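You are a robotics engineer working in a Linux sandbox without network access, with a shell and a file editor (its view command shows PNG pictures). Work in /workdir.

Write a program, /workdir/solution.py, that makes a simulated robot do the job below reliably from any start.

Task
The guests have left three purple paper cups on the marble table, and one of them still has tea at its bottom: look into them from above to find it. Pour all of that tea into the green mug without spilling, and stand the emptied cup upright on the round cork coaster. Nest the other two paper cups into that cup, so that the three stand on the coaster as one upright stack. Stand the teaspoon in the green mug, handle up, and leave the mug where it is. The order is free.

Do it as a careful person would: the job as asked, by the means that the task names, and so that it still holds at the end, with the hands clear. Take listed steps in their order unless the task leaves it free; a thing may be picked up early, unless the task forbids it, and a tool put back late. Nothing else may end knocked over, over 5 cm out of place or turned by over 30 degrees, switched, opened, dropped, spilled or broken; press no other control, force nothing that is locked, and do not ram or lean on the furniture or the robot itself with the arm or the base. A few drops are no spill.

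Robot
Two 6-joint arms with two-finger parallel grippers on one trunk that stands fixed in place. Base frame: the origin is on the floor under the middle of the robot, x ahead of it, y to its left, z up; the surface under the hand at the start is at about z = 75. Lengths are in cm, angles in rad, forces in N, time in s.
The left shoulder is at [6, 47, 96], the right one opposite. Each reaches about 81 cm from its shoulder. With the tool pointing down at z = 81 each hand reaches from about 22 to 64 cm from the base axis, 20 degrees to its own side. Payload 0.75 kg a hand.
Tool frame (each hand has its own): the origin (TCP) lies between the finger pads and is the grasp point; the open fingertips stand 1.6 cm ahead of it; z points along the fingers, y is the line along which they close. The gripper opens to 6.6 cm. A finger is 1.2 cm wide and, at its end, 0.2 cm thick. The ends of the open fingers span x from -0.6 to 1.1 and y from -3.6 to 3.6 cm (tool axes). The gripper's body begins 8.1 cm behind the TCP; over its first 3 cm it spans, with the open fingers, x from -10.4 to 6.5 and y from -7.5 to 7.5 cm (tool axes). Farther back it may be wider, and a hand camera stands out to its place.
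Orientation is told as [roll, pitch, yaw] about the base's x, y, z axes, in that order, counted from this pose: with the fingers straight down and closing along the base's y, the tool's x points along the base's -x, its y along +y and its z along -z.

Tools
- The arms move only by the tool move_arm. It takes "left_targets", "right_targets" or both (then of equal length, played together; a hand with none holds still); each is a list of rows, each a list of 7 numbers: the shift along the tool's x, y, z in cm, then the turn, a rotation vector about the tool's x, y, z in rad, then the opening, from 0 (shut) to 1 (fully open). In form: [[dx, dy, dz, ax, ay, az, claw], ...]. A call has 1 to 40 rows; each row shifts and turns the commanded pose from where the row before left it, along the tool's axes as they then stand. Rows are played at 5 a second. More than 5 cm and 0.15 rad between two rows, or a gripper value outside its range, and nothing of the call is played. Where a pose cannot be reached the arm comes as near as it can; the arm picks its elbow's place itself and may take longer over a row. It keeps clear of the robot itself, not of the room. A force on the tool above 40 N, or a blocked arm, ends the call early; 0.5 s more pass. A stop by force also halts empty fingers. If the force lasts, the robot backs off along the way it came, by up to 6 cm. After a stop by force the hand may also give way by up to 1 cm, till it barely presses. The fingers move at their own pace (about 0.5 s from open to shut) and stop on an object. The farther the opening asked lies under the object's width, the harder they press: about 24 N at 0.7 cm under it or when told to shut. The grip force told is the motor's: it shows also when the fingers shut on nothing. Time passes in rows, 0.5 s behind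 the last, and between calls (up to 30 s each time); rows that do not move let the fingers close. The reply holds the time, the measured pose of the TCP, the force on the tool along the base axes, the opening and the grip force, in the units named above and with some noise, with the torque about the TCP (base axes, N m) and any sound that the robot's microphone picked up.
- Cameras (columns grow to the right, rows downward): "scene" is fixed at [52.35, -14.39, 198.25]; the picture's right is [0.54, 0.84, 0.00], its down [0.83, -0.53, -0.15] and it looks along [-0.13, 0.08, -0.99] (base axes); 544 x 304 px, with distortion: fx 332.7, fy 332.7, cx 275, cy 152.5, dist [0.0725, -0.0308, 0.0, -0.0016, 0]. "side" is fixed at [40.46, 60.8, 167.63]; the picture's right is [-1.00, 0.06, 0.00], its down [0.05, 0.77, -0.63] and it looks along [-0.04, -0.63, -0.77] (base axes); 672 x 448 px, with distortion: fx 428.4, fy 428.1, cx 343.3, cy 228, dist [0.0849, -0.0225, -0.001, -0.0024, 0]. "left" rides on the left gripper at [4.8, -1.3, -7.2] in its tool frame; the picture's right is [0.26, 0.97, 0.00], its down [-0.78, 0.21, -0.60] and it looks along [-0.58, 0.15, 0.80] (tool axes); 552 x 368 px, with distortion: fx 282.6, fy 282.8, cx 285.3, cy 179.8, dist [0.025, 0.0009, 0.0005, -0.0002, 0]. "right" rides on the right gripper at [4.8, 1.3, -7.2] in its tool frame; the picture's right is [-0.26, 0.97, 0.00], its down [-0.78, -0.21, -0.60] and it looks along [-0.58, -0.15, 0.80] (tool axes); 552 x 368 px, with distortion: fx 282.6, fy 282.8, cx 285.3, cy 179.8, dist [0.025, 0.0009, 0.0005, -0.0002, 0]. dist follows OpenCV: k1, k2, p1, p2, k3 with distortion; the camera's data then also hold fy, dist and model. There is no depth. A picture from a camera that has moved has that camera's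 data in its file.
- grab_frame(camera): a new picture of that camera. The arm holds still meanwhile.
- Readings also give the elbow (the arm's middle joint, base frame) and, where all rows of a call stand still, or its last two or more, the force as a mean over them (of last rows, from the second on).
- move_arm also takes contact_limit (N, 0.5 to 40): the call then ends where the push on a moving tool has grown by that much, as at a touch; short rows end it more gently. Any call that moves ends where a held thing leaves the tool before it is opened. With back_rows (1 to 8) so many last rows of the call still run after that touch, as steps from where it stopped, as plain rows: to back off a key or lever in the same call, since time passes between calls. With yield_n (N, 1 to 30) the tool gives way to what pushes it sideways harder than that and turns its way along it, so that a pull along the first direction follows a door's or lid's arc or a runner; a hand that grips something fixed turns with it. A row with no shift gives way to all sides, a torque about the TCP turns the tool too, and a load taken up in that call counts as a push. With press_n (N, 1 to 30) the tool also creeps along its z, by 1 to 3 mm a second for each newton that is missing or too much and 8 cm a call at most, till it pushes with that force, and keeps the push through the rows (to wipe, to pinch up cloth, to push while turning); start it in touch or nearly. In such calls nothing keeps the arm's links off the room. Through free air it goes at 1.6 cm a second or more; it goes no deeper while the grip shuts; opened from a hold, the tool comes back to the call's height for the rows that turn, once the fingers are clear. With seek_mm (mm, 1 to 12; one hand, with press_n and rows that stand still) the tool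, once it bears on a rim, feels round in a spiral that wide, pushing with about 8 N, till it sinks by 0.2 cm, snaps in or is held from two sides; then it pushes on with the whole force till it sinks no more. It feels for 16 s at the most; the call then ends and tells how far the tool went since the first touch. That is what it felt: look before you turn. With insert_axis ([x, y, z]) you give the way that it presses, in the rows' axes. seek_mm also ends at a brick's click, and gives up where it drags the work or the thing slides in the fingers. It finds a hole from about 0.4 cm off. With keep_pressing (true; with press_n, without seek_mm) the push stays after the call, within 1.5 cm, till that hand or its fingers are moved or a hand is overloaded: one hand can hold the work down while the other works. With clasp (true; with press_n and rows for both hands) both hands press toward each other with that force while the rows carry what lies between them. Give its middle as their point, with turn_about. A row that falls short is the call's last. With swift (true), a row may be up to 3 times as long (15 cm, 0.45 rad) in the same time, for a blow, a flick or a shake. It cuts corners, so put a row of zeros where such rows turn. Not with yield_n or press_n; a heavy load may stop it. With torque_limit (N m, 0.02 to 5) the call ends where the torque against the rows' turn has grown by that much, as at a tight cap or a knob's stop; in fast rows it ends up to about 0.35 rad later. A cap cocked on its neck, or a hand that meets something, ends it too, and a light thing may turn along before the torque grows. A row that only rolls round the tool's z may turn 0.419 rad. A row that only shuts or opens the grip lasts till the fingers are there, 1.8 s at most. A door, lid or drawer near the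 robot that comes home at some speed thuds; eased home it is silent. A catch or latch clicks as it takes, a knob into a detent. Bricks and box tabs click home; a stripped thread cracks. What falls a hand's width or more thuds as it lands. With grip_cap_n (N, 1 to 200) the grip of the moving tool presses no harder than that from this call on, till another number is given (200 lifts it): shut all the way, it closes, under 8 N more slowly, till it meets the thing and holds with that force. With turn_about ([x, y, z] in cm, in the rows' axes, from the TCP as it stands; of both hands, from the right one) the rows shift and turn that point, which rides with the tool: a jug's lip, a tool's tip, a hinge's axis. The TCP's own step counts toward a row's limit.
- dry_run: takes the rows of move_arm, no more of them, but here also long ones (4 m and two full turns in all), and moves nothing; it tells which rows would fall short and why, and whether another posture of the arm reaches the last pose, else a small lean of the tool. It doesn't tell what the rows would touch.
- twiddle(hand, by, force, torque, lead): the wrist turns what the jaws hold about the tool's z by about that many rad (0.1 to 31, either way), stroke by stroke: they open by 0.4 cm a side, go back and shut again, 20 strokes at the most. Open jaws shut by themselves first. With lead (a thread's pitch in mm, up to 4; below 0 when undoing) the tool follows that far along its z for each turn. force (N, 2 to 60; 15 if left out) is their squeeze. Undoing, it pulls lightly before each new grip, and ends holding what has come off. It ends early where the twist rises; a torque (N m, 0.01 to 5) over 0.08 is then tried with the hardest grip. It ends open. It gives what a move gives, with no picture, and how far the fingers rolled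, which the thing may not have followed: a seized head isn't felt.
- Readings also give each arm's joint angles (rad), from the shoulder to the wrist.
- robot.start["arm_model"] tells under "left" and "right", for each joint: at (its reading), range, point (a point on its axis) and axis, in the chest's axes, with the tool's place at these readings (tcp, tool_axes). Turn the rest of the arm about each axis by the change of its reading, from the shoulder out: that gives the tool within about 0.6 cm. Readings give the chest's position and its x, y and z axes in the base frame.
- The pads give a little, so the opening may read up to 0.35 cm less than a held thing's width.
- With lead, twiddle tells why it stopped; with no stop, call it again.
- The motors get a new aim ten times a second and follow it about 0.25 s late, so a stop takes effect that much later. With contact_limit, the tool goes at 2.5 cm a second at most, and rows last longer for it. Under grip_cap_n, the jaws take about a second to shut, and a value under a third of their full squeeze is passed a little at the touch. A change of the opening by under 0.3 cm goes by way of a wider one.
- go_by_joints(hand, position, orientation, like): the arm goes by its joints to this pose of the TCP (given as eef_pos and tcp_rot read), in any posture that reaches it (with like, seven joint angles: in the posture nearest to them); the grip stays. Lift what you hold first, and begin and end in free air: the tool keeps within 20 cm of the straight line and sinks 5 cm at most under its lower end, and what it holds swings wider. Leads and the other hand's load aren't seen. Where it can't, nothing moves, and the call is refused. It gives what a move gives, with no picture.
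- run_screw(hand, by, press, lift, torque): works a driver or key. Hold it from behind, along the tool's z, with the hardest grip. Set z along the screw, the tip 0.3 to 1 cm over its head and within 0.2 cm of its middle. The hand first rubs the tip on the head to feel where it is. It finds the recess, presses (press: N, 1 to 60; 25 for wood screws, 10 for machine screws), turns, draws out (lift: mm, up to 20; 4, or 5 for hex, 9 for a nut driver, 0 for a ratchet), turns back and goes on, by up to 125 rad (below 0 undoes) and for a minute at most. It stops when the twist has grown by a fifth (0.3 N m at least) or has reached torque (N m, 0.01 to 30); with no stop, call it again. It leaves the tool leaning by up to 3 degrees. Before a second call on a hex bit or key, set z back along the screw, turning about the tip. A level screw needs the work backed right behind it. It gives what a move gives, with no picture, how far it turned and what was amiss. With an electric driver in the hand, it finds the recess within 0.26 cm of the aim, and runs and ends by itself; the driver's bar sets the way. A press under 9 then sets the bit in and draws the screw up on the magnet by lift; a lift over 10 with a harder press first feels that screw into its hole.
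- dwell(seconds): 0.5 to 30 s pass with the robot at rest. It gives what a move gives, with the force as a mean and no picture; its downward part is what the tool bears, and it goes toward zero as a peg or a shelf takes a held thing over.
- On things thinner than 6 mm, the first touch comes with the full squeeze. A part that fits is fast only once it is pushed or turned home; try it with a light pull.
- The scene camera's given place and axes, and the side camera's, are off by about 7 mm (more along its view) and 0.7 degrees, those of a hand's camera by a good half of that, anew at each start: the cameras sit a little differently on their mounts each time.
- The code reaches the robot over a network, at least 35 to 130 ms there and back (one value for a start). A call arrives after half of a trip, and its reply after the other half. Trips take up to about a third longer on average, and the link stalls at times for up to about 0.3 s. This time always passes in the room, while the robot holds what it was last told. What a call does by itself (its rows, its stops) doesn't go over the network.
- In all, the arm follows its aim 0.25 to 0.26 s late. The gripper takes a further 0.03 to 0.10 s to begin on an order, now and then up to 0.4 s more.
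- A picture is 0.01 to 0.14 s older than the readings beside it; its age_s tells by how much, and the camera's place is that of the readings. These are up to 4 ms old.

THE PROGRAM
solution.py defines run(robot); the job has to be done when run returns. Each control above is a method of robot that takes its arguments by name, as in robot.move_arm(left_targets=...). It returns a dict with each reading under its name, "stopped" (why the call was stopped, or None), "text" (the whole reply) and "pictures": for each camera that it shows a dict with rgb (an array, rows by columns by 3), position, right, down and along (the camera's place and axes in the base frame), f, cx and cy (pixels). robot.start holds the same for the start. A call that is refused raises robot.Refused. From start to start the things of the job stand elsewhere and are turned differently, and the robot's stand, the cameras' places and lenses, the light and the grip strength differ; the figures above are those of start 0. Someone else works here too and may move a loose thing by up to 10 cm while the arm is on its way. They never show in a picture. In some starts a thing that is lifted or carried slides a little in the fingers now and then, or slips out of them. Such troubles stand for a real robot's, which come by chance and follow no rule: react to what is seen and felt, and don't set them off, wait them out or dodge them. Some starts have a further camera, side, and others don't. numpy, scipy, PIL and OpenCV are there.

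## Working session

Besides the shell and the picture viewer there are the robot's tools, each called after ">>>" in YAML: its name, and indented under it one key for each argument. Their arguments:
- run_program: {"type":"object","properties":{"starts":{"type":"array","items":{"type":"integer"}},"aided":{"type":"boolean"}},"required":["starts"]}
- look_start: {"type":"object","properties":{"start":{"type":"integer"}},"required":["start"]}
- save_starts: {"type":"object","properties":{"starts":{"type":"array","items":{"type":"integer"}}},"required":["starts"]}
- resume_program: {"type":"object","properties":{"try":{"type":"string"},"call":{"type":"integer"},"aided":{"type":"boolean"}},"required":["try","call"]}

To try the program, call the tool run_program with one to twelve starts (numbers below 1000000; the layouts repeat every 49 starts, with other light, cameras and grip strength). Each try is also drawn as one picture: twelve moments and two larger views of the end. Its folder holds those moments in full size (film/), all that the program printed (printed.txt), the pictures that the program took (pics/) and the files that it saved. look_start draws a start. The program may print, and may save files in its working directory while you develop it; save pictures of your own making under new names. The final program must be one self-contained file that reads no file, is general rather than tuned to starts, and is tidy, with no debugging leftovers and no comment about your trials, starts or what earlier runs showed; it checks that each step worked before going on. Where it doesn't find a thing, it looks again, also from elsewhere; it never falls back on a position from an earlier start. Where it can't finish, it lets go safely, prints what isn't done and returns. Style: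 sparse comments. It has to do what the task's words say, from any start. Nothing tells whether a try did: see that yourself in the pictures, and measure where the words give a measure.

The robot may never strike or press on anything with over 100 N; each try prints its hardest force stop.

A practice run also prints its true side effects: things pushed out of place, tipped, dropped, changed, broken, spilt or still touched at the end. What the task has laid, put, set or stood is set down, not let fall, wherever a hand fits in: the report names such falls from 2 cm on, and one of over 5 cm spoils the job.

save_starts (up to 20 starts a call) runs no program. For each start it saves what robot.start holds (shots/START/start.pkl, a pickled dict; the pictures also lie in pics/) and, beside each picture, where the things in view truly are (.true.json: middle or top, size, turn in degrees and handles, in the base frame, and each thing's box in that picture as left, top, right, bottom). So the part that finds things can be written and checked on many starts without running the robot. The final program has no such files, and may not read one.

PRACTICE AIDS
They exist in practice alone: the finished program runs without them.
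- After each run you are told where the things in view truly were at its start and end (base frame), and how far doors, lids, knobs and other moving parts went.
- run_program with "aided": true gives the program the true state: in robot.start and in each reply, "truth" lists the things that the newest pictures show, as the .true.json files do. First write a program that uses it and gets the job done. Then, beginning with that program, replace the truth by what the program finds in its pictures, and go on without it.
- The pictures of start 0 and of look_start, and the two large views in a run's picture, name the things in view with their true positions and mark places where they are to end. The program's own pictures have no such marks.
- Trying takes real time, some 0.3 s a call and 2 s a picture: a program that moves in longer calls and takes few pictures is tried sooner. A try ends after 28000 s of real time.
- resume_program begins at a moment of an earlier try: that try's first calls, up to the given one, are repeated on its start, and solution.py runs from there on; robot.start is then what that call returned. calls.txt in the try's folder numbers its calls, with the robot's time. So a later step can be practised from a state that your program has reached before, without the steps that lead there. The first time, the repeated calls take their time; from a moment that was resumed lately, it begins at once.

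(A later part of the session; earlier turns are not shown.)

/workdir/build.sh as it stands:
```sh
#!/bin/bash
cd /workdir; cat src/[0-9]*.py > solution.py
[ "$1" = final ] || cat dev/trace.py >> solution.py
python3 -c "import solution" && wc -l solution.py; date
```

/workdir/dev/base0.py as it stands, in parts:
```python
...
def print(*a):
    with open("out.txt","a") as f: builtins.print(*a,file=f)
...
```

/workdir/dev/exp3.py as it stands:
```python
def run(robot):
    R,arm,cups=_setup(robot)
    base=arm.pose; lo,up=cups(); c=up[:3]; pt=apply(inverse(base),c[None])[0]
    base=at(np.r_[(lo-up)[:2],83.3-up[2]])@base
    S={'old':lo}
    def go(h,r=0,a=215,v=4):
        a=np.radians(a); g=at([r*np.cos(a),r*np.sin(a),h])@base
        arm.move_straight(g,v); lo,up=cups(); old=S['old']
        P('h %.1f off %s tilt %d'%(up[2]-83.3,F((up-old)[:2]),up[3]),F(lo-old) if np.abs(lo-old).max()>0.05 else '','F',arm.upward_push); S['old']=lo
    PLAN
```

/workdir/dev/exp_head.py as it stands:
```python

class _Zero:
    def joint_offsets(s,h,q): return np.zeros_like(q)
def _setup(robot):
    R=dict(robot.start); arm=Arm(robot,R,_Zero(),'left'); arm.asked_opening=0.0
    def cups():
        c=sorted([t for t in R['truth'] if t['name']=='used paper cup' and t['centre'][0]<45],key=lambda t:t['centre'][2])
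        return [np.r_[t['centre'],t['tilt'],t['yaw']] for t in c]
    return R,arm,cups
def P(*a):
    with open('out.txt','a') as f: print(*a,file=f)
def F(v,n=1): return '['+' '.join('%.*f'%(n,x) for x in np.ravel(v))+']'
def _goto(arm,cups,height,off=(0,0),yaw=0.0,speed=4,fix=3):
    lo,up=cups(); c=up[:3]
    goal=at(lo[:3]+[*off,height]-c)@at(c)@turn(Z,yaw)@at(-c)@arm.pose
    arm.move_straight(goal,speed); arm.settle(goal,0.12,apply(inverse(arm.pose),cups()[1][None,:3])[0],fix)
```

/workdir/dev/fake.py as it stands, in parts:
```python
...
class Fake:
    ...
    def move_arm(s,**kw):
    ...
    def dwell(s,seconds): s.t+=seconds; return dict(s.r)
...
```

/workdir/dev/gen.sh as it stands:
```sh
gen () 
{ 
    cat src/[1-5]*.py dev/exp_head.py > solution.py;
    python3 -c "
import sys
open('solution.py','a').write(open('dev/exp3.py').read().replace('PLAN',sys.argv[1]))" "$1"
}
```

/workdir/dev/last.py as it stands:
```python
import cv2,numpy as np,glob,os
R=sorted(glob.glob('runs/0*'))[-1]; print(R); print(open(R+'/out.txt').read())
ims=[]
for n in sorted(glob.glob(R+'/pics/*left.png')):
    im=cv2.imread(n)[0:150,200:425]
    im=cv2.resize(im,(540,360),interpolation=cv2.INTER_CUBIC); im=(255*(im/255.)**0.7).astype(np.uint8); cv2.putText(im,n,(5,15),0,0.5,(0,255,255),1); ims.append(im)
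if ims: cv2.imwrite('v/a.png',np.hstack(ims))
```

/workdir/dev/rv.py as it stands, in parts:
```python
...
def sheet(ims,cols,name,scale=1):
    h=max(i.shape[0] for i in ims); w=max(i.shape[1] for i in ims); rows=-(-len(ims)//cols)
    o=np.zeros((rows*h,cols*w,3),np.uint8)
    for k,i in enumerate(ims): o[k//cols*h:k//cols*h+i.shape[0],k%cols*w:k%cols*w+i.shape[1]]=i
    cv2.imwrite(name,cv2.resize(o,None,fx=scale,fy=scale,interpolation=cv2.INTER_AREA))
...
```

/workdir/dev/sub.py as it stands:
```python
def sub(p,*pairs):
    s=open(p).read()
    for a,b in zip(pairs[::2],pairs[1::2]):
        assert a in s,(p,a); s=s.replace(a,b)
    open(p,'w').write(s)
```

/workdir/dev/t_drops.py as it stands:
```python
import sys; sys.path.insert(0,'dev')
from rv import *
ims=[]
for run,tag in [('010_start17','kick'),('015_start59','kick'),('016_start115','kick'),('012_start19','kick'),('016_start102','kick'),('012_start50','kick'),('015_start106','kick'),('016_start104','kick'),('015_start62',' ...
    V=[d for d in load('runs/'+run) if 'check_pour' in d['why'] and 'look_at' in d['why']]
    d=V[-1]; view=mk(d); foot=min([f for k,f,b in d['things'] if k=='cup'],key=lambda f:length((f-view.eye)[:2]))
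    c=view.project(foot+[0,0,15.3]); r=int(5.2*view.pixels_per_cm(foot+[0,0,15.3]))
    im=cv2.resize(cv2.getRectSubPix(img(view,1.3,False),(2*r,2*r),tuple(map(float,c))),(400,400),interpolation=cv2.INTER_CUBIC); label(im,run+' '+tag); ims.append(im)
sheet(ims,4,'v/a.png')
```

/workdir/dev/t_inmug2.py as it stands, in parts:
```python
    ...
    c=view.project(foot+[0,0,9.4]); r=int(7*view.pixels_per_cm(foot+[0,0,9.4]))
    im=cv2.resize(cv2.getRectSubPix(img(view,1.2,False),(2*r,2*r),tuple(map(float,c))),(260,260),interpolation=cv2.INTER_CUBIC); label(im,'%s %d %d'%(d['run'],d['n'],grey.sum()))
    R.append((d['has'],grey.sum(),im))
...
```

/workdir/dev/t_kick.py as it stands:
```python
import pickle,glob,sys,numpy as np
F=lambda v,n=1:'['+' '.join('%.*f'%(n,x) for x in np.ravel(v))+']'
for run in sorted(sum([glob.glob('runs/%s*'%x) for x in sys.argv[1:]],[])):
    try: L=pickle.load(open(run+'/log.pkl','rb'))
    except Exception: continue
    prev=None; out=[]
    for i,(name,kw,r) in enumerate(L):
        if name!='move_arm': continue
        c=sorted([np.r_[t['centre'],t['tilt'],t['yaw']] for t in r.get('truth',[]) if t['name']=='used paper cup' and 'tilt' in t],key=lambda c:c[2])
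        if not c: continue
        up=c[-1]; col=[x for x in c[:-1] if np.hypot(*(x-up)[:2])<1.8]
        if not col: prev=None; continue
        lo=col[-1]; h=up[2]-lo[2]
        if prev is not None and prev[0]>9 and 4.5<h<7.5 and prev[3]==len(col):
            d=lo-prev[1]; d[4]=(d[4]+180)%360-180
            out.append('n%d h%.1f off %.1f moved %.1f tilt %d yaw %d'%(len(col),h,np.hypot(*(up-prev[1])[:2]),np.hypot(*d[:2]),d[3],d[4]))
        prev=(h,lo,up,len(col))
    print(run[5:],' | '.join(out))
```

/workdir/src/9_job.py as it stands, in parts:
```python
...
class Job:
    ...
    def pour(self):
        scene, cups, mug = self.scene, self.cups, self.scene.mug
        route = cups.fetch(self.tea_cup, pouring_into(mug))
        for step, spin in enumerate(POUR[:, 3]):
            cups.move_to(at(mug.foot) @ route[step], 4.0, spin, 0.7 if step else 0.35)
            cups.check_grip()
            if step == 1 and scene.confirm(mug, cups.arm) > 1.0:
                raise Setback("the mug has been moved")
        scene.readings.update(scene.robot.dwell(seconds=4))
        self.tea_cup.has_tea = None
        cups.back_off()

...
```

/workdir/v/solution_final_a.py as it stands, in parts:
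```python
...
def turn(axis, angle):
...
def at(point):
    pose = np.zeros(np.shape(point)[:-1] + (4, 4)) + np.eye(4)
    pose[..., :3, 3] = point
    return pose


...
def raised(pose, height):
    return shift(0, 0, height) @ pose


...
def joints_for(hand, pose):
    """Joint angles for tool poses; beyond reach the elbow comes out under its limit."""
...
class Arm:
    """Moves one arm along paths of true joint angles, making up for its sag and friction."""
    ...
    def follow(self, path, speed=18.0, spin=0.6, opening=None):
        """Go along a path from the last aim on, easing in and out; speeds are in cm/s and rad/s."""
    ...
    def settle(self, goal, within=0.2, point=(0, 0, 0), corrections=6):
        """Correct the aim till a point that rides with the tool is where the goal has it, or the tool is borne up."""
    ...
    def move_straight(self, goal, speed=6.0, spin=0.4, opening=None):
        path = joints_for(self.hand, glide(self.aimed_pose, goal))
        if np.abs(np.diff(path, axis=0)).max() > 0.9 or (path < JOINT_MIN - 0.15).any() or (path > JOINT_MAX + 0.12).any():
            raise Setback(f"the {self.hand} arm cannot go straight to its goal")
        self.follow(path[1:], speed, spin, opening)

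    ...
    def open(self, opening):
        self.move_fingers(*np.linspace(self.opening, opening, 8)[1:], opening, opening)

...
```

View /workdir/v/a.png

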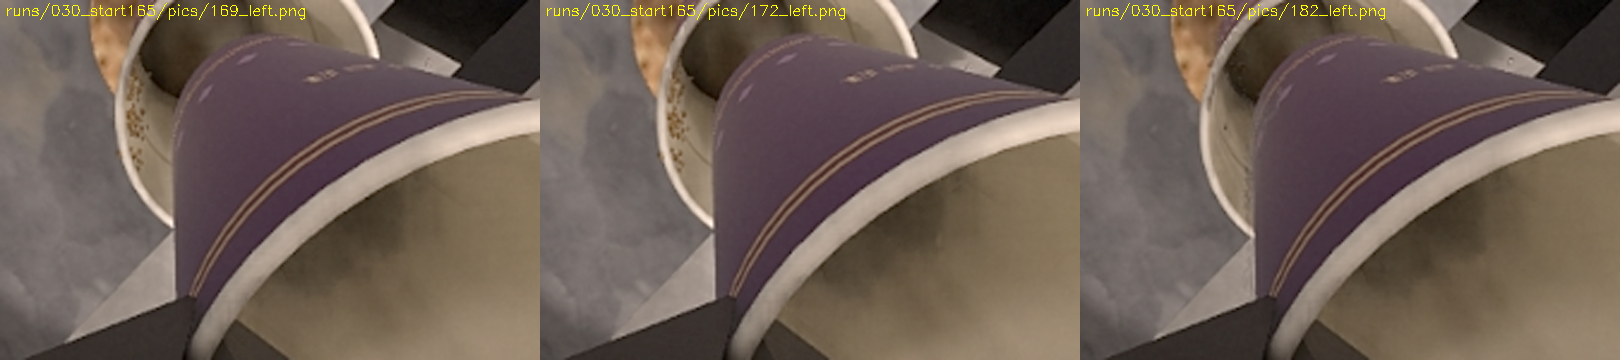

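```bash
cd /workdir && python3 - <<'E'
import sys; sys.path.insert(0,'dev')
from sub import sub
sub('src/9_job.py','''        scene.readings.update(scene.robot.dwell(seconds=4))
''','')
s=open('dev/t_drops.py').read()
a=s.index("for run,tag in"); b=s.index("    V=[")
s=s[:a]+"for run in [x[5:] for x in sorted(sum([glob.glob('runs/%s*'%x) for x in sys.argv[1:]],[]))]:\n    tag=''\n"+s[b:]
s=s.replace("    d=V[-1]","    if not V: continue\n    d=V[-1]").replace("(400,400)","(260,260)").replace("sheet(ims,4","sheet(ims,6")
open('dev/t_drops.py','w').write(s)
E
./build.sh; python3 dev/t_drops.py 015 016
```

```text
1845 solution.py
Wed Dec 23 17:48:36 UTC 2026
```

View /workdir/v/a.png

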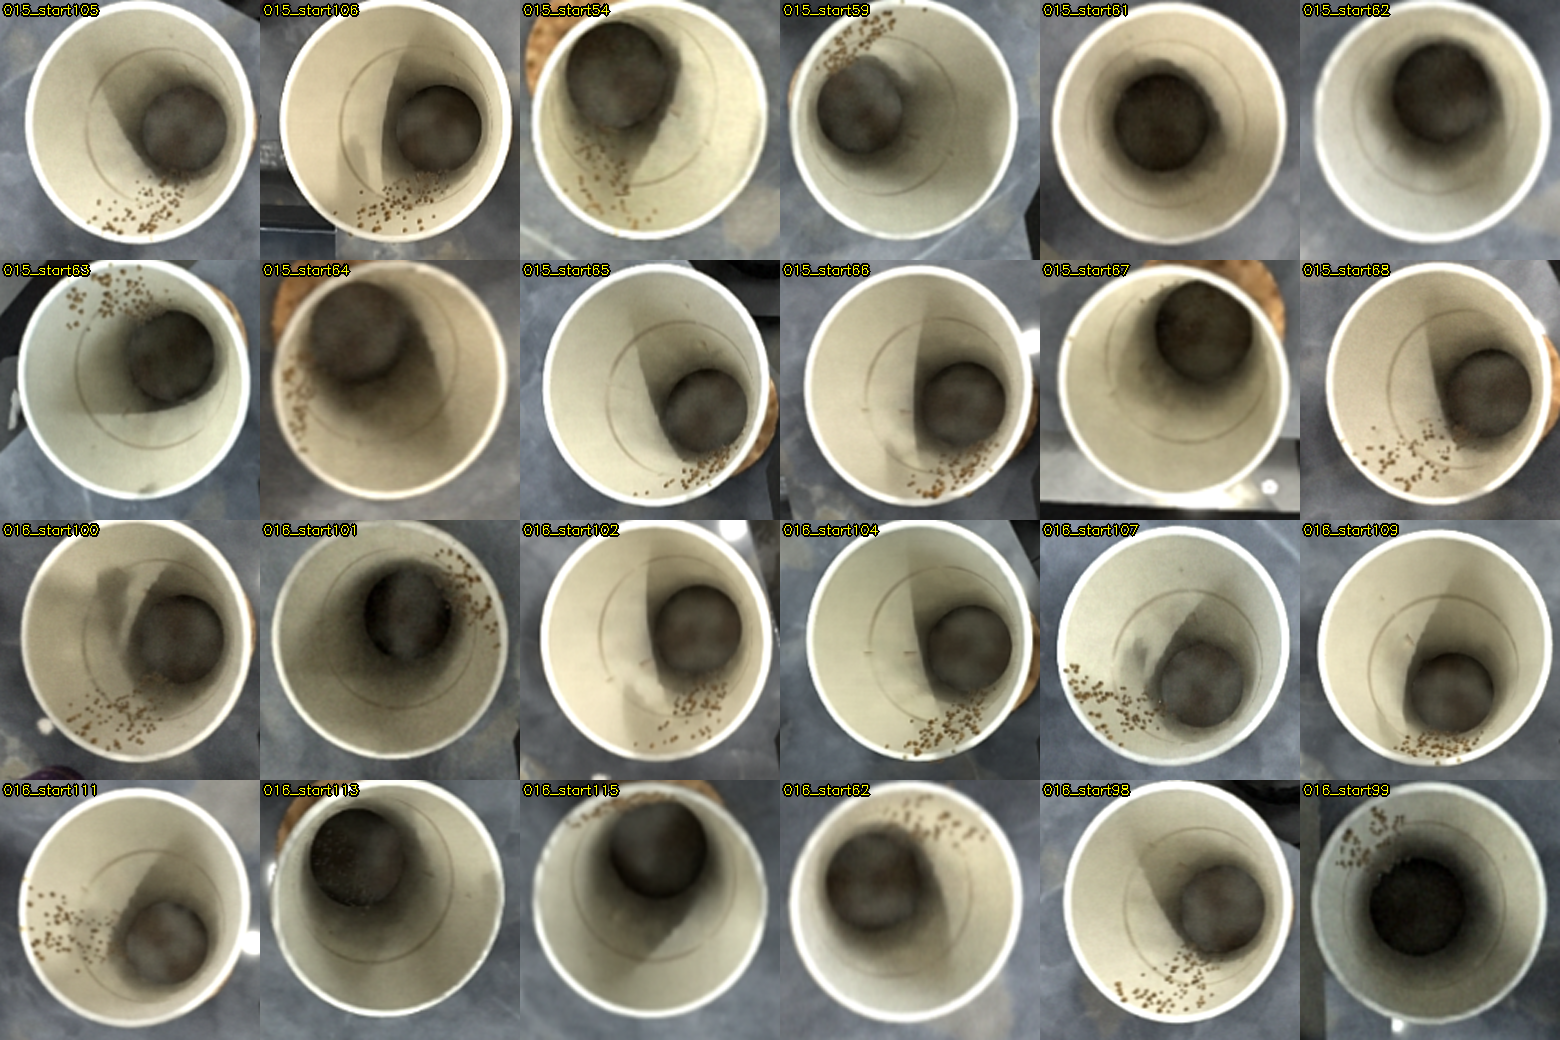

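>>> run_program:
  starts: [165,59,115,104]
  aided: true

```text
start 165: the program ran to its end; ended at 406 s after 210 calls; force stops 0; side effects: none; picture: runs/031_start165/film.png
truly, at the start (base frame, cm): used paper cup middle [32.6, 12.2, 82.7], turned 159.0 degrees; mug middle [36.5, -12.6, 79.7], turned 127.0 degrees; coaster top [29.0, 25.5, 75.6], turned -90.0 degrees; used paper cup middle [56.3, 23.9, 82.7], turned 52.0 degrees; used paper cup middle [37.8, 38.9, 82.7], turned 140.0 degrees; cup far top [56.3, 23.9, 75.9], turned 52.0 degrees; teaspoon middle [29.6, -43.2, 75.7], turned -57.0 degrees; mug green top [37.6, -14.0, 75.7], turned 127.0 degrees; coaster middle [29.0, 25.5, 75.3], turned -90.0 degrees
truly, at the end (base frame, cm): used paper cup middle [29.0, 25.8, 83.3], turned -169.0 degrees; mug middle [36.5, -12.6, 79.7], turned 127.0 degrees; coaster top [29.1, 25.5, 75.6], turned -90.0 degrees; used paper cup middle [29.0, 25.8, 85.1], turned 125.0 degrees; cup near top [29.0, 25.8, 76.5], turned -169.0 degrees; used paper cup middle [29.0, 25.8, 86.9], turned 26.0 degrees; cup right top [29.0, 25.8, 78.3], turned 125.0 degrees; teaspoon middle [37.2, -12.0, 82.0], turned -74.0 degrees; mug green top [37.6, -14.0, 75.7], turned 127.0 degrees
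All done.

start 59: the program ran to its end; ended at 382 s after 229 calls; force stops 0; side effects: none; picture: runs/031_start59/film.png
truly, at the start (base frame, cm): used paper cup middle [44.8, 2.2, 82.7], turned -62.0 degrees; mug middle [38.5, -19.3, 79.7], turned -22.0 degrees; coaster top [45.8, 20.7, 75.6], turned -173.0 degrees; used paper cup middle [63.6, 22.2, 82.7], turned -85.0 degrees; cup near top [44.8, 2.2, 75.9], turned -62.0 degrees; used paper cup middle [47.4, 41.3, 82.7], turned 17.0 degrees; teaspoon middle [43.0, -46.1, 75.7], turned 128.0 degrees; mug green top [36.8, -18.6, 75.7], turned -22.0 degrees; coaster middle [45.8, 20.7, 75.3], turned -173.0 degrees
truly, at the end (base frame, cm): used paper cup middle [45.5, 20.8, 83.3], turned -44.0 degrees; mug middle [38.5, -19.3, 79.7], turned -22.0 degrees; coaster top [45.8, 20.7, 75.6], turned -173.0 degrees; used paper cup middle [45.5, 20.8, 84.7], turned -98.0 degrees; cup near top [45.5, 20.8, 76.5], turned -44.0 degrees; used paper cup middle [45.5, 20.8, 86.5], turned -15.0 degrees; cup far top [45.5, 20.8, 77.8], turned -98.0 degrees; teaspoon middle [38.4, -20.6, 82.3], turned 124.0 degrees; mug green top [36.8, -18.6, 75.7], turned -22.0 degrees
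All done.

start 115: the program ran to its end; ended at 383 s after 191 calls; force stops 0; side effects: none; picture: runs/031_start115/film.png
truly, at the start (base frame, cm): used paper cup middle [37.9, 20.6, 82.7], turned 35.0 degrees; mug middle [39.2, -5.0, 79.7], turned 27.0 degrees; coaster top [33.7, 37.2, 75.6], turned 158.0 degrees; used paper cup middle [60.2, 34.2, 82.7], turned 22.0 degrees; used paper cup middle [45.2, 56.2, 82.7], turned -179.0 degrees; cup far top [60.2, 34.2, 75.9], turned 22.0 degrees; teaspoon middle [41.4, -40.4, 75.7], turned 176.0 degrees; mug green top [37.6, -5.8, 75.7], turned 27.0 degrees; coaster middle [33.7, 37.2, 75.3], turned 158.0 degrees
truly, at the end (base frame, cm): used paper cup middle [34.9, 37.0, 83.3], turned 115.0 degrees; mug middle [39.2, -5.0, 79.7], turned 27.0 degrees; coaster top [33.7, 37.2, 75.6], turned 158.0 degrees; used paper cup middle [34.9, 37.0, 84.8], turned 149.0 degrees; cup near top [34.9, 37.0, 76.5], turned 115.0 degrees; used paper cup middle [34.9, 37.0, 86.2], turned 23.0 degrees; cup right top [34.9, 37.0, 78.0], turned 149.0 degrees; teaspoon middle [36.0, -4.1, 82.2], turned -47.0 degrees; mug green top [37.6, -5.8, 75.7], turned 27.0 degrees; coaster middle [33.7, 37.2, 75.3], turned 158.0 degrees
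All done.

start 104: the program ran to its end; ended at 401 s after 222 calls; force stops 0; side effects: none; picture: runs/031_start104/film.png
truly, at the start (base frame, cm): used paper cup middle [39.9, 9.8, 82.7], turned -39.0 degrees; mug middle [44.1, -11.1, 79.7], turned -64.0 degrees; coaster top [33.3, 36.2, 75.6], turned -77.0 degrees; used paper cup middle [63.3, 29.0, 82.7], turned 94.0 degrees; used paper cup middle [45.5, 45.8, 82.7], turned -179.0 degrees; cup far top [63.3, 29.0, 75.9], turned 94.0 degrees; teaspoon middle [41.2, -39.9, 75.7], turned 179.0 degrees; mug green top [43.3, -9.5, 75.7], turned -64.0 degrees; coaster middle [33.3, 36.2, 75.3], turned -77.0 degrees
truly, at the end (base frame, cm): used paper cup middle [33.2, 35.8, 83.3], turned 17.0 degrees; mug middle [44.1, -11.1, 79.7], turned -64.0 degrees; coaster top [33.3, 36.2, 75.6], turned -77.0 degrees; used paper cup middle [33.2, 35.8, 85.1], turned 167.0 degrees; cup near top [33.2, 35.8, 76.5], turned 17.0 degrees; used paper cup middle [33.2, 35.8, 86.7], turned 61.0 degrees; cup right top [33.2, 35.8, 78.3], turned 167.0 degrees; teaspoon middle [42.3, -7.3, 82.2], turned -71.0 degrees; mug green top [43.3, -9.5, 75.7], turned -64.0 degrees; coaster middle [33.3, 36.2, 75.3], turned -77.0 degrees
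All done.
```

```bash
cd /workdir && python3 dev/t_drops.py 031 && python3 dev/t_kick.py 031
```

```text
031_start104 n1 h6.2 off 0.1 moved 0.0 tilt 0 yaw 0 | n2 h6.1 off 0.2 moved 0.0 tilt 0 yaw 0
031_start115 n1 h6.2 off 0.1 moved 0.4 tilt 0 yaw 3 | n2 h5.9 off 0.3 moved 0.0 tilt 0 yaw 0
031_start165 n1 h5.8 off 0.1 moved 0.4 tilt 1 yaw 1 | n2 h5.9 off 0.1 moved 0.0 tilt 0 yaw 0
031_start59 n1 h6.8 off 0.3 moved 0.0 tilt 0 yaw 0 | n2 h6.0 off 0.0 moved 0.0 tilt 0 yaw 0
```

View /workdir/v/a.png

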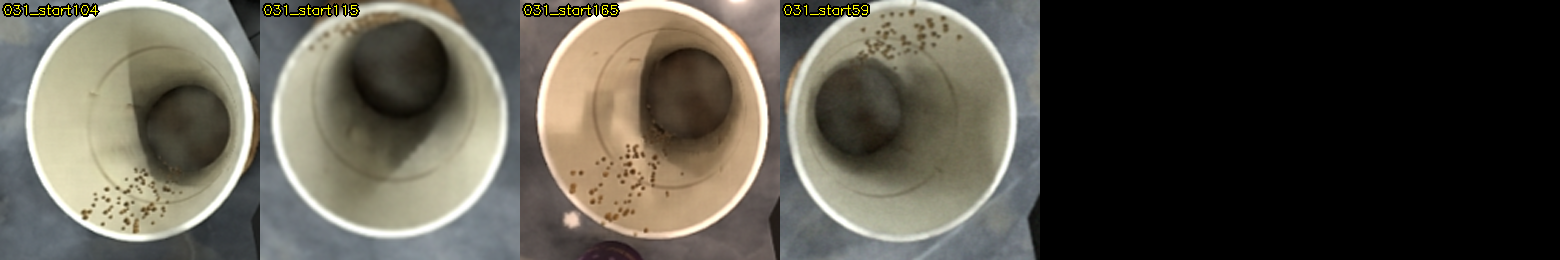

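```bash
cd /workdir && for r in 015_start62 015_start61; do echo == $r; grep -n "tilt 8[78]" -A34 runs/$r/out.txt | grep -v " sight " | cut -c1-190 | head -26; done; sed -n 66,104p runs/017_start165/calls.txt | tr '\n' ';'
```

```text
== 015_start62
66: 75   133    in hand: pinch [-4.16 0.23 14.20] turned [0.1 0.1 0.2] tilt 88.5 true 89 err [-0.52 0.39 0.05] open 0.21 23.4
67- 76   137    settle right [0.20 0.18 0.40] -> [0.20 0.18 0.40] 0 q [0.4 0.9 1.2 1.6 1.6 -0.5] F [-18 -5 6]
68- 77   137    in hand: pinch [-4.19 0.23 14.18] turned [0.1 0.3 0.1] tilt 101.8 true 102 err [-0.50 0.44 0.12] open 0.21 23.6
69- 79   146   > stand_on_coaster
70- 79   146    > bring 
76- 81   146    > put_aside left
77- 81   146     > bring 
83- 85   151      in hand: pinch [-4.23 0.24 14.20] turned [3.3 -0.2 0.4] tilt 3.2 true 3 err [-0.51 0.27 0.02] open 0.18 22.9
84- 85   151     > set_down 
85- 92   160      settle right [0.07 -0.00 0.35] -> [-0.08 -0.15 -0.32] 6 q [1.0 0.8 0.9 0.1 1.1 -0.6] F [8 10 -3]
86- 93   160      in hand: pinch [-4.23 0.24 14.19] turned [1.9 -0.1 0.4] tilt 1.7 true 1 err [-0.51 0.32 0.02] open 0.18 22.8
87- 95   164      settle right [0.36 0.20 0.88] -> [0.14 0.09 0.23] 1 q [1.0 0.8 0.9 0.1 1.1 -0.6] F [5 7 6]
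88- 95   164      > release 
89- 97   170       settle right [-0.04 0.04 -0.45] -> [-0.04 0.04 -0.45] 0 q [1.0 0.8 0.7 0.1 1.3 -0.6] F [-14 -22 -5]
91- 99   175    > pick cup 
92- 99   175     plan ('left', 'lean -0.00')
93-102   181     settle left [-0.35 0.25 -0.55] -> [-0.02 -0.11 -0.09] 1 q [0.8 0.5 1.3 -0.0 1.2 -1.5] F [-9 11 -4]
95-105   185     settle left [-0.06 -0.25 0.06] -> [0.05 0.02 -0.19] 1 q [0.8 0.5 1.4 -0.0 1.1 -1.5] F [1 -1 3]
97-109   191     settle left [0.11 0.08 -1.03] -> [0.05 0.04 0.16] 1 q [0.8 0.5 1.3 -0.0 1.2 -1.5] F [16 -14 0]
98-110   191     in hand: pinch [-4.33 -0.25 14.69] turned [0.2 -1.2 -0.7] tilt 1.2 true 1 err [-0.48 0.10 0.12] open 0.13 23.4
99-110   191    > bring 
== 015_start61
51: 69   124    in hand: pinch [-4.20 -0.25 13.77] turned [0.1 -0.0 -0.4] tilt 87.8 true 88 err [0.24 0.29 -0.14] open 0.03 33.6
52- 70   128    settle left [0.19 0.06 0.28] -> [0.19 0.06 0.28] 0 q [0.4 0.8 1.5 1.9 1.3 -0.8] F [6 -3 4]
53- 71   128    in hand: pinch [-4.23 -0.25 13.77] turned [0.2 -0.0 -0.1] tilt 101.2 true 101 err [0.25 0.24 -0.11] open 0.03 32.6
54- 73   137   > stand_on_coaster
55- 73   137    > bring 
62- 78   145     in hand: pinch [-4.12 -0.25 13.53] turned [0.8 -0.1 0.1] tilt 2.0 true 2 err [0.24 0.41 -0.09] open 0.03 33.1
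64- 79   145    > set_down 
65- 81   148     settle left [-0.31 -0.27 0.20] -> [-0.05 -0.01 -0.08] 1 q [0.2 0.3 1.7 -0.0 1.2 0.7] F [3 -1 5]
66- 82   148     in hand: pinch [-4.09 -0.25 13.51] turned [0.1 0.2 0.0] tilt 0.3 true 1 err [0.21 0.37 -0.11] open 0.03 33.5
67- 83   150     settle left [0.08 -0.07 -0.02] -> [0.08 -0.07 -0.02] 0 q [0.2 0.3 1.7 -0.0 1.2 0.7] F [5 -1 7]
68- 83   150     > release 
69- 85   156      settle left [-0.19 0.05 -0.58] -> [-0.19 0.05 -0.58] 0 q [0.2 0.2 1.6 -0.1 1.4 0.7] F [-2 0 -9]
71- 88   161   > check_pour
72- 88   161    > check_mug
74- 91   170     inspect mug tea True spoon False foot [49.4 7.4 75.0] ('true', '[47.5 -43.8 75.7]', -4.0, 0, [75.0, 76.4])
76- 94   177    inspect cup tea False spoon False foot [43.2 43.3 75.6] 
77- 94   177   > nest_one
78- 94   177    > pick cup 
79- 94   177     plan ('left', 'lean -0.00')
80- 97   185     settle left [-0.30 -0.16 -0.30] -> [0.09 -0.00 -0.04] 1 q [-0.2 0.4 1.4 -0.1 1.4 0.4] F [-21 -3 -5]
82-100   189     settle left [0.24 -0.03 0.17] -> [0.10 -0.01 0.00] 1 q [-0.2 0.5 1.5 -0.1 1.3 0.4] F [7 1 5]
84-104   195     settle left [-0.21 -0.02 -0.79] -> [0.03 0.02 -0.01] 1 q [-0.2 0.4 1.4 -0.1 1.3 0.4] F [-2 -0 -9]
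85-105   195     in hand: pinch [-4.39 -0.25 15.14] turned [0.3 1.1 0.0] tilt 1.2 true 1 err [0.12 0.42 -0.20] open 0.12 33.1
66 131.7 s grab_frame;67 135.4 s move_arm;68 135.5 s grab_frame;69 140.4 s dwell;70 144.6 s move_arm;71 144.7 s grab_frame;72 144.9 s grab_frame;73 149.3 s move_arm;74 149.4 s grab_frame;75 151.3 s move_arm;76 152.5 s move_arm;77 152.6 s grab_frame;78 154.7 s move_arm;79 157.3 s move_arm;80 160.3 s move_arm;81 160.4 s grab_frame;82 164.9 s move_arm;83 167.5 s move_arm;84 171.9 s move_arm;85 172.0 s grab_frame;86 174.3 s move_arm;87 174.4 s grab_frame;88 176.8 s move_arm;89 178.9 s move_arm;90 180.3 s move_arm;91 180.4 s grab_frame;92 180.8 s grab_frame;93 184.6 s move_arm;94 184.7 s grab_frame;95 185.1 s grab_frame;96 186.8 s move_arm;97 188.2 s move_arm;98 188.3 s grab_frame;99 190.4 s move_arm;100 193.6 s move_arm;101 196.4 s move_arm;102 196.5 s grab_frame;103 199.4 s move_arm;104 199.5 s grab_frame;
```

```bash
cd /workdir && cat > solution.py <<'E'
import numpy as np
from scipy.spatial.transform import Rotation as Ro
def run(robot):
    s=robot.start; open('out.txt','w').write('')
    R=Ro.from_euler('xyz',s['left_tcp_rot']).as_matrix()@np.diag([-1,1,-1])
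    def go(*ds,**k):
        r=robot.move_arm(left_targets=[[*(R.T@np.array(d,float)),0,0,0,0] for d in ds],**k)
        print(r['stopped'],r['left_eef_pos'],r['left_ft_force'],file=open('out.txt','a'))
    pic=lambda:robot.grab_frame(camera='left')
    pic()
    go([0,0,2],[0,0,2],*[[0,0,3],[0,0,-3]]*4); robot.dwell(seconds=5); pic()
    go(*[[0,0,9],[0,0,-9]]*4,swift=True); robot.dwell(seconds=5); pic()
    go(*[[0,4,0],[0,-4,0]]*4); robot.dwell(seconds=5); pic()
    go([0,0,-2],[0,0,-2],[0,0,-3.5],[0,0,0],[0,0,3.5],[0,0,-3.5],[0,0,0],[0,0,3.5]); robot.dwell(seconds=5); pic()
    for i in range(3): robot.dwell(seconds=30)
    pic()
E
sed -i 's/im=cv2.imread(n)\[0:150,200:425\]/im=cv2.imread(n); im=im[0:150,200:425] if len(sys.argv)<2 else im/; s/^import cv2/import sys,cv2/; s/\*left.png/*t.png/; s/np.hstack(ims))/np.vstack([np.hstack((ims+[ims[0]*0]*2)[i:i+3]) for i in range(0,len(ims),3)]))/' dev/last.py
```

```text
(no output)
```

>>> resume_program:
  try: "017_start165"
  call: 94
  aided: true

```text
start 165: the program ran to its end; ended at 309 s after 17 calls; force stops 0; side effects: cup near is still touched; picture: runs/032_start165/film.png
truly, at the start (base frame, cm): used paper cup middle [32.6, 12.2, 82.7], turned 159.0 degrees; mug middle [36.5, -12.6, 79.7], turned 127.0 degrees; coaster top [29.0, 25.5, 75.6], turned -90.0 degrees; used paper cup middle [56.3, 23.9, 82.7], turned 52.0 degrees; used paper cup middle [37.8, 38.9, 82.7], turned 140.0 degrees; cup far top [56.3, 23.9, 75.9], turned 52.0 degrees; teaspoon middle [29.6, -43.2, 75.7], turned -57.0 degrees; mug green top [37.6, -14.0, 75.7], turned 127.0 degrees; coaster middle [29.0, 25.5, 75.3], turned -90.0 degrees
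truly, at the end (base frame, cm): used paper cup middle [28.7, 25.5, 87.4], turned -172.0 degrees; mug middle [36.5, -12.6, 79.7], turned 127.0 degrees; coaster top [29.0, 25.5, 75.6], turned -90.0 degrees; used paper cup middle [56.3, 23.9, 82.7], turned 52.0 degrees; cup near top [28.7, 25.2, 80.5], turned -172.0 degrees; used paper cup middle [37.8, 38.9, 82.7], turned 140.0 degrees; cup far top [56.3, 23.9, 75.9], turned 52.0 degrees; teaspoon middle [29.6, -43.2, 75.7], turned -57.0 degrees; mug green top [37.6, -14.0, 75.7], turned 127.0 degrees; coaster middle [29.0, 25.5, 75.3], turned -90.0 degrees
```

```bash
cd /workdir && python3 dev/last.py full
```

```text
runs/032_start165
None [25.19, 24.69, 98.68] [2.9, -1.3, 4.8]
None [24.55, 24.49, 99.75] [0.5, 1.6, 4.8]
None [24.95, 25.11, 98.42] [-5.1, 8.5, -3.9]
None [24.88, 25.01, 93.57] [2.3, -1.2, -8.5]
```

View /workdir/v/a.png

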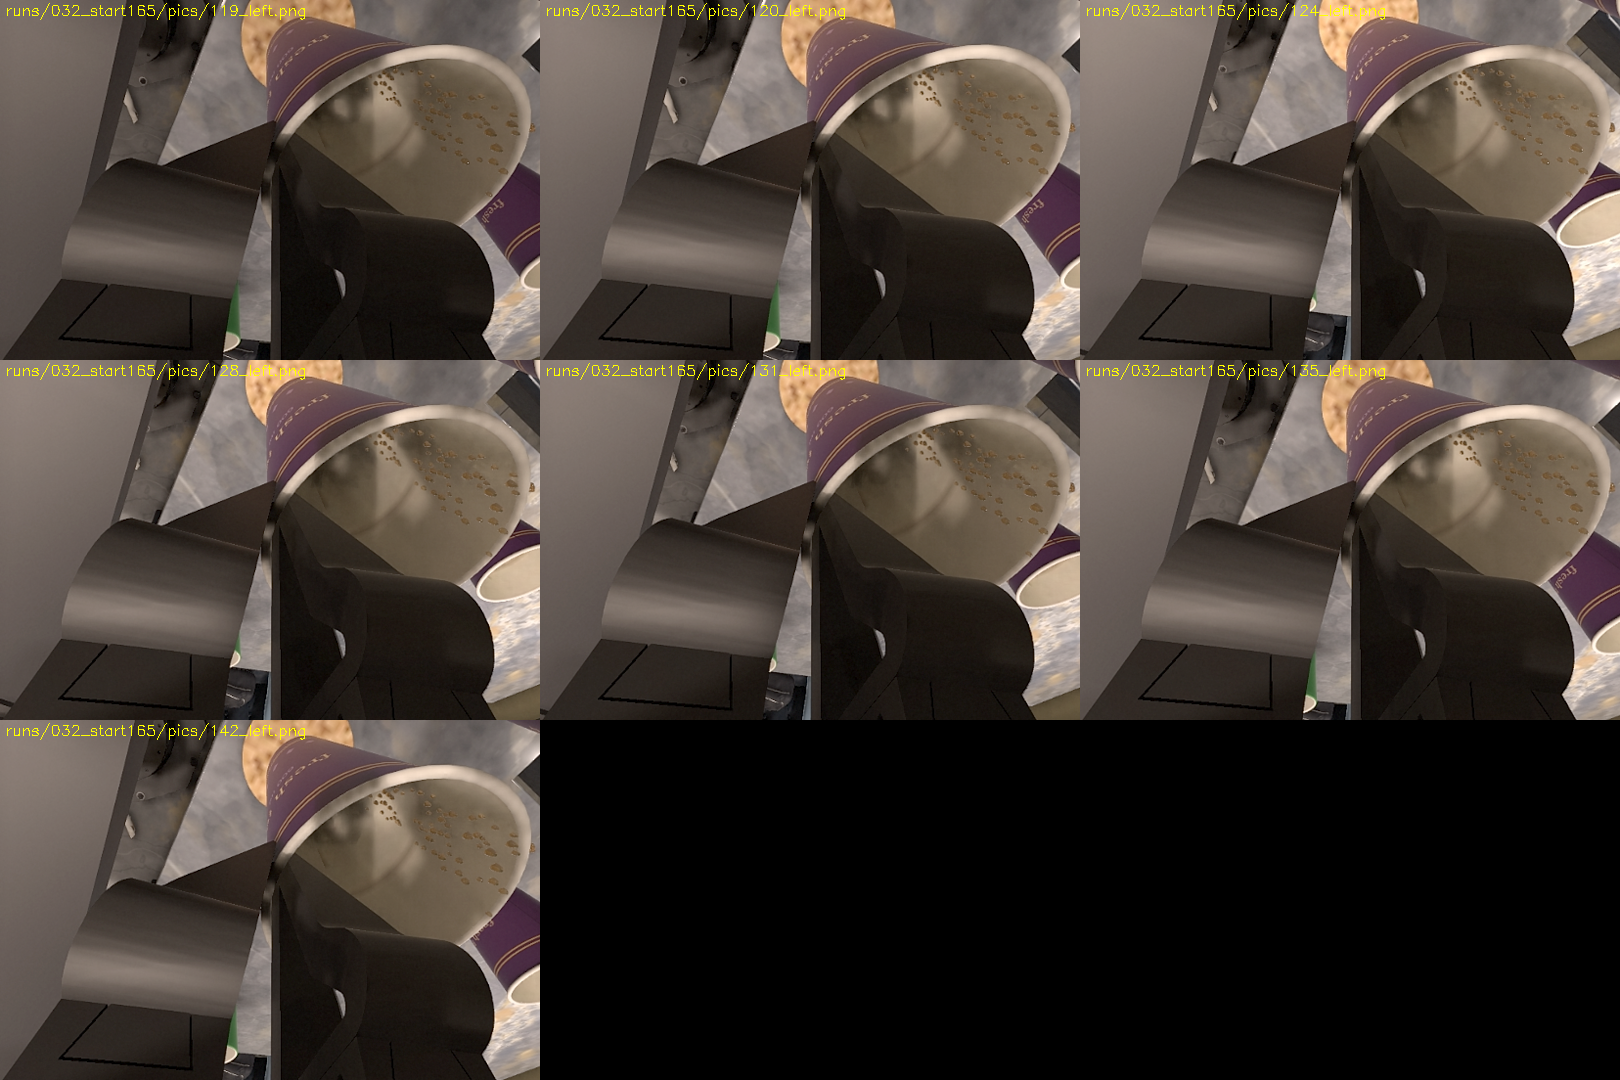

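```bash
cd /workdir && . dev/gen.sh && gen "go(14.0); [go(14.0,1.0,a) for a in range(180,541,45)]; go(14); go(18); robot.grab_frame(camera='left'); robot.dwell(seconds=10); robot.grab_frame(camera='left'); go(11); go(8); go(7); go(6); go(5); go(4); go(3); go(18); robot.grab_frame(camera='left')"
```

```text
(no output)
```

>>> resume_program:
  try: "017_start165"
  call: 133
  aided: true

```text
start 165: the program ran to its end; ended at 298 s after 24 calls; force stops 0; side effects: cup right is still touched; picture: runs/033_start165/film.png
truly, at the start (base frame, cm): used paper cup middle [32.6, 12.2, 82.7], turned 159.0 degrees; mug middle [36.5, -12.6, 79.7], turned 127.0 degrees; coaster top [29.0, 25.5, 75.6], turned -90.0 degrees; used paper cup middle [56.3, 23.9, 82.7], turned 52.0 degrees; used paper cup middle [37.8, 38.9, 82.7], turned 140.0 degrees; cup far top [56.3, 23.9, 75.9], turned 52.0 degrees; teaspoon middle [29.6, -43.2, 75.7], turned -57.0 degrees; mug green top [37.6, -14.0, 75.7], turned 127.0 degrees; coaster middle [29.0, 25.5, 75.3], turned -90.0 degrees
truly, at the end (base frame, cm): used paper cup middle [28.7, 25.7, 83.3], turned -140.0 degrees; mug middle [36.5, -12.6, 79.7], turned 127.0 degrees; coaster top [29.0, 25.5, 75.6], turned -90.0 degrees; used paper cup middle [56.3, 23.9, 82.7], turned 52.0 degrees; cup near top [28.7, 25.7, 76.5], turned -140.0 degrees; used paper cup middle [29.0, 25.5, 100.6], turned 126.0 degrees; cup far top [56.3, 23.9, 75.9], turned 52.0 degrees; teaspoon middle [29.6, -43.2, 75.7], turned -57.0 degrees; mug green top [37.6, -14.0, 75.7], turned 127.0 degrees; coaster middle [29.0, 25.5, 75.3], turned -90.0 degrees
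```

```bash
cd /workdir && python3 dev/last.py
```

```text
runs/033_start165
h 13.4 off [-0.1 0.0] tilt 1  F -7.3
h 13.2 off [-1.0 0.0] tilt 1 [-0.1 0.0 0.0 0.0 0.0] F 3.9
h 13.4 off [-0.6 -0.7] tilt 1 [0.1 0.0 0.0 0.0 0.0] F -6.1
h 13.4 off [-0.1 -1.0] tilt 1  F -5.6
h 13.3 off [0.6 -0.8] tilt 1  F -5.5
h 13.3 off [0.9 -0.1] tilt 1  F 2.1
h 13.2 off [0.8 0.6] tilt 1 [0.0 0.0 0.0 0.0 1.0] F 1.7
h 13.2 off [0.1 1.0] tilt 1  F 3.6
h 13.2 off [-0.8 0.7] tilt 1 [0.0 0.0 0.1 1.0 0.0] F 4.1
h 13.3 off [-1.0 0.0] tilt 1 [0.0 0.0 -0.1 -1.0 0.0] F -5.3
h 13.4 off [-0.2 -0.1] tilt 1  F -6.7
h 17.3 off [0.0 -0.1] tilt 1  F -8.0
h 10.6 off [-0.1 0.0] tilt 1  F 6.0
h 7.6 off [0.1 0.0] tilt 1  F 6.3
h 6.5 off [-0.1 0.1] tilt 1 [0.1 0.4 0.1 2.0 5.0] F 4.9
h 5.6 off [-0.1 -0.3] tilt 1 [0.0 -0.1 0.0 0.0 0.0] F 6.2
h 4.6 off [-0.2 -0.3] tilt 1 [-0.3 0.0 -0.1 -2.0 26.0] F 6.6
h 3.5 off [0.1 -0.2] tilt 1  F 6.1
h 2.6 off [0.0 -0.2] tilt 1 [0.0 -0.1 0.0 0.0 0.0] F 6.5
h 17.3 off [0.3 -0.2] tilt 1  F -7.7
```

View /workdir/v/a.png

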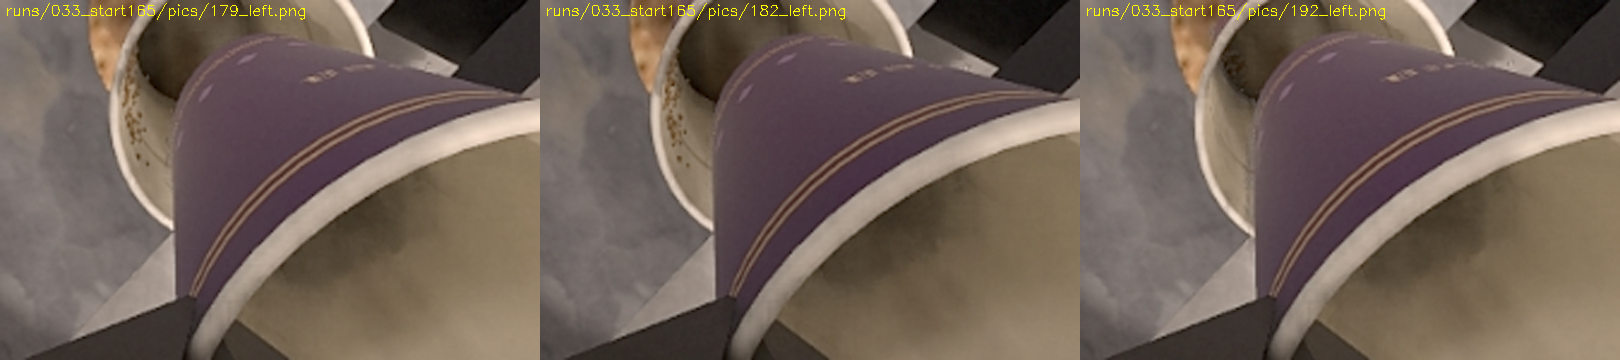

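```bash
cd /workdir && cat > dev/exp4.py <<'E'
def run(robot):
    R,arm,cups=_setup(robot)
    arm.move_straight(raised(arm.pose,7),4); robot.grab_frame(camera='left')
    right=Arm(robot,R,_Zero(),'right')
    g=at([37.6,-14.0,100])@turn(Y,np.pi)
    right.follow(joints_for('right',raised(g,5))[None],12,0.4,0.0)
    right.move_straight(raised(g,-12),6); right.settle(raised(g,-12))
    right.move_straight(raised(g,-20.3),2); P(R['time'],R['right_eef_pos'],R['right_ft_force'])
    robot.grab_frame(camera='left')
    R.update(robot.dwell(seconds=10)); robot.grab_frame(camera='left')
    for k in range(3):
        for i in range(2):
            right.move_straight(raised(g,-19.3),1); right.move_straight(raised(g,-20.6),1)
        P(R['time'],R['right_eef_pos'],R['right_ft_force'],[t['centre'] for t in R['truth'] if t['name']=='mug'])
        robot.grab_frame(camera='left')
E
cat src/[1-5]*.py dev/exp_head.py dev/exp4.py > solution.py
```

```text
(no output)
```

>>> resume_program:
  try: "017_start165"
  call: 133
  aided: true

```text
start 165: the program ran to its end; ended at 317 s after 26 calls; force stops 0; side effects: cup right is still touched; mug green is still touched; picture: runs/034_start165/film.png
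truly, at the start (base frame, cm): used paper cup middle [32.6, 12.2, 82.7], turned 159.0 degrees; mug middle [36.5, -12.6, 79.7], turned 127.0 degrees; coaster top [29.0, 25.5, 75.6], turned -90.0 degrees; used paper cup middle [56.3, 23.9, 82.7], turned 52.0 degrees; used paper cup middle [37.8, 38.9, 82.7], turned 140.0 degrees; cup far top [56.3, 23.9, 75.9], turned 52.0 degrees; teaspoon middle [29.6, -43.2, 75.7], turned -57.0 degrees; mug green top [37.6, -14.0, 75.7], turned 127.0 degrees; coaster middle [29.0, 25.5, 75.3], turned -90.0 degrees
truly, at the end (base frame, cm): used paper cup middle [28.9, 25.5, 83.3], turned -172.0 degrees; mug middle [36.6, -12.6, 79.8], turned 127.0 degrees; coaster top [29.0, 25.5, 75.6], turned -90.0 degrees; used paper cup middle [56.3, 23.9, 82.7], turned 52.0 degrees; cup near top [28.9, 25.5, 76.5], turned -172.0 degrees; used paper cup middle [28.8, 25.3, 101.0], turned 126.0 degrees; cup far top [56.3, 23.9, 75.9], turned 52.0 degrees; teaspoon middle [29.6, -43.2, 75.7], turned -57.0 degrees; coaster middle [29.0, 25.5, 75.3], turned -90.0 degrees
```

```bash
cd /workdir && python3 dev/last.py
```

```text
runs/034_start165
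277.5 [37.92, -13.78, 80.45] [2.1, 4.7, 7.4]
297.8 [37.77, -13.88, 80.25] [2.8, 2.5, 6.2] [[36.6, -12.6, 79.7]]
307.5 [37.74, -13.95, 80.23] [-1.1, -0.2, 5.3] [[36.6, -12.6, 79.7]]
317.3 [37.79, -13.83, 80.2] [1.3, 1.4, 7.3] [[36.6, -12.6, 79.8]]
```

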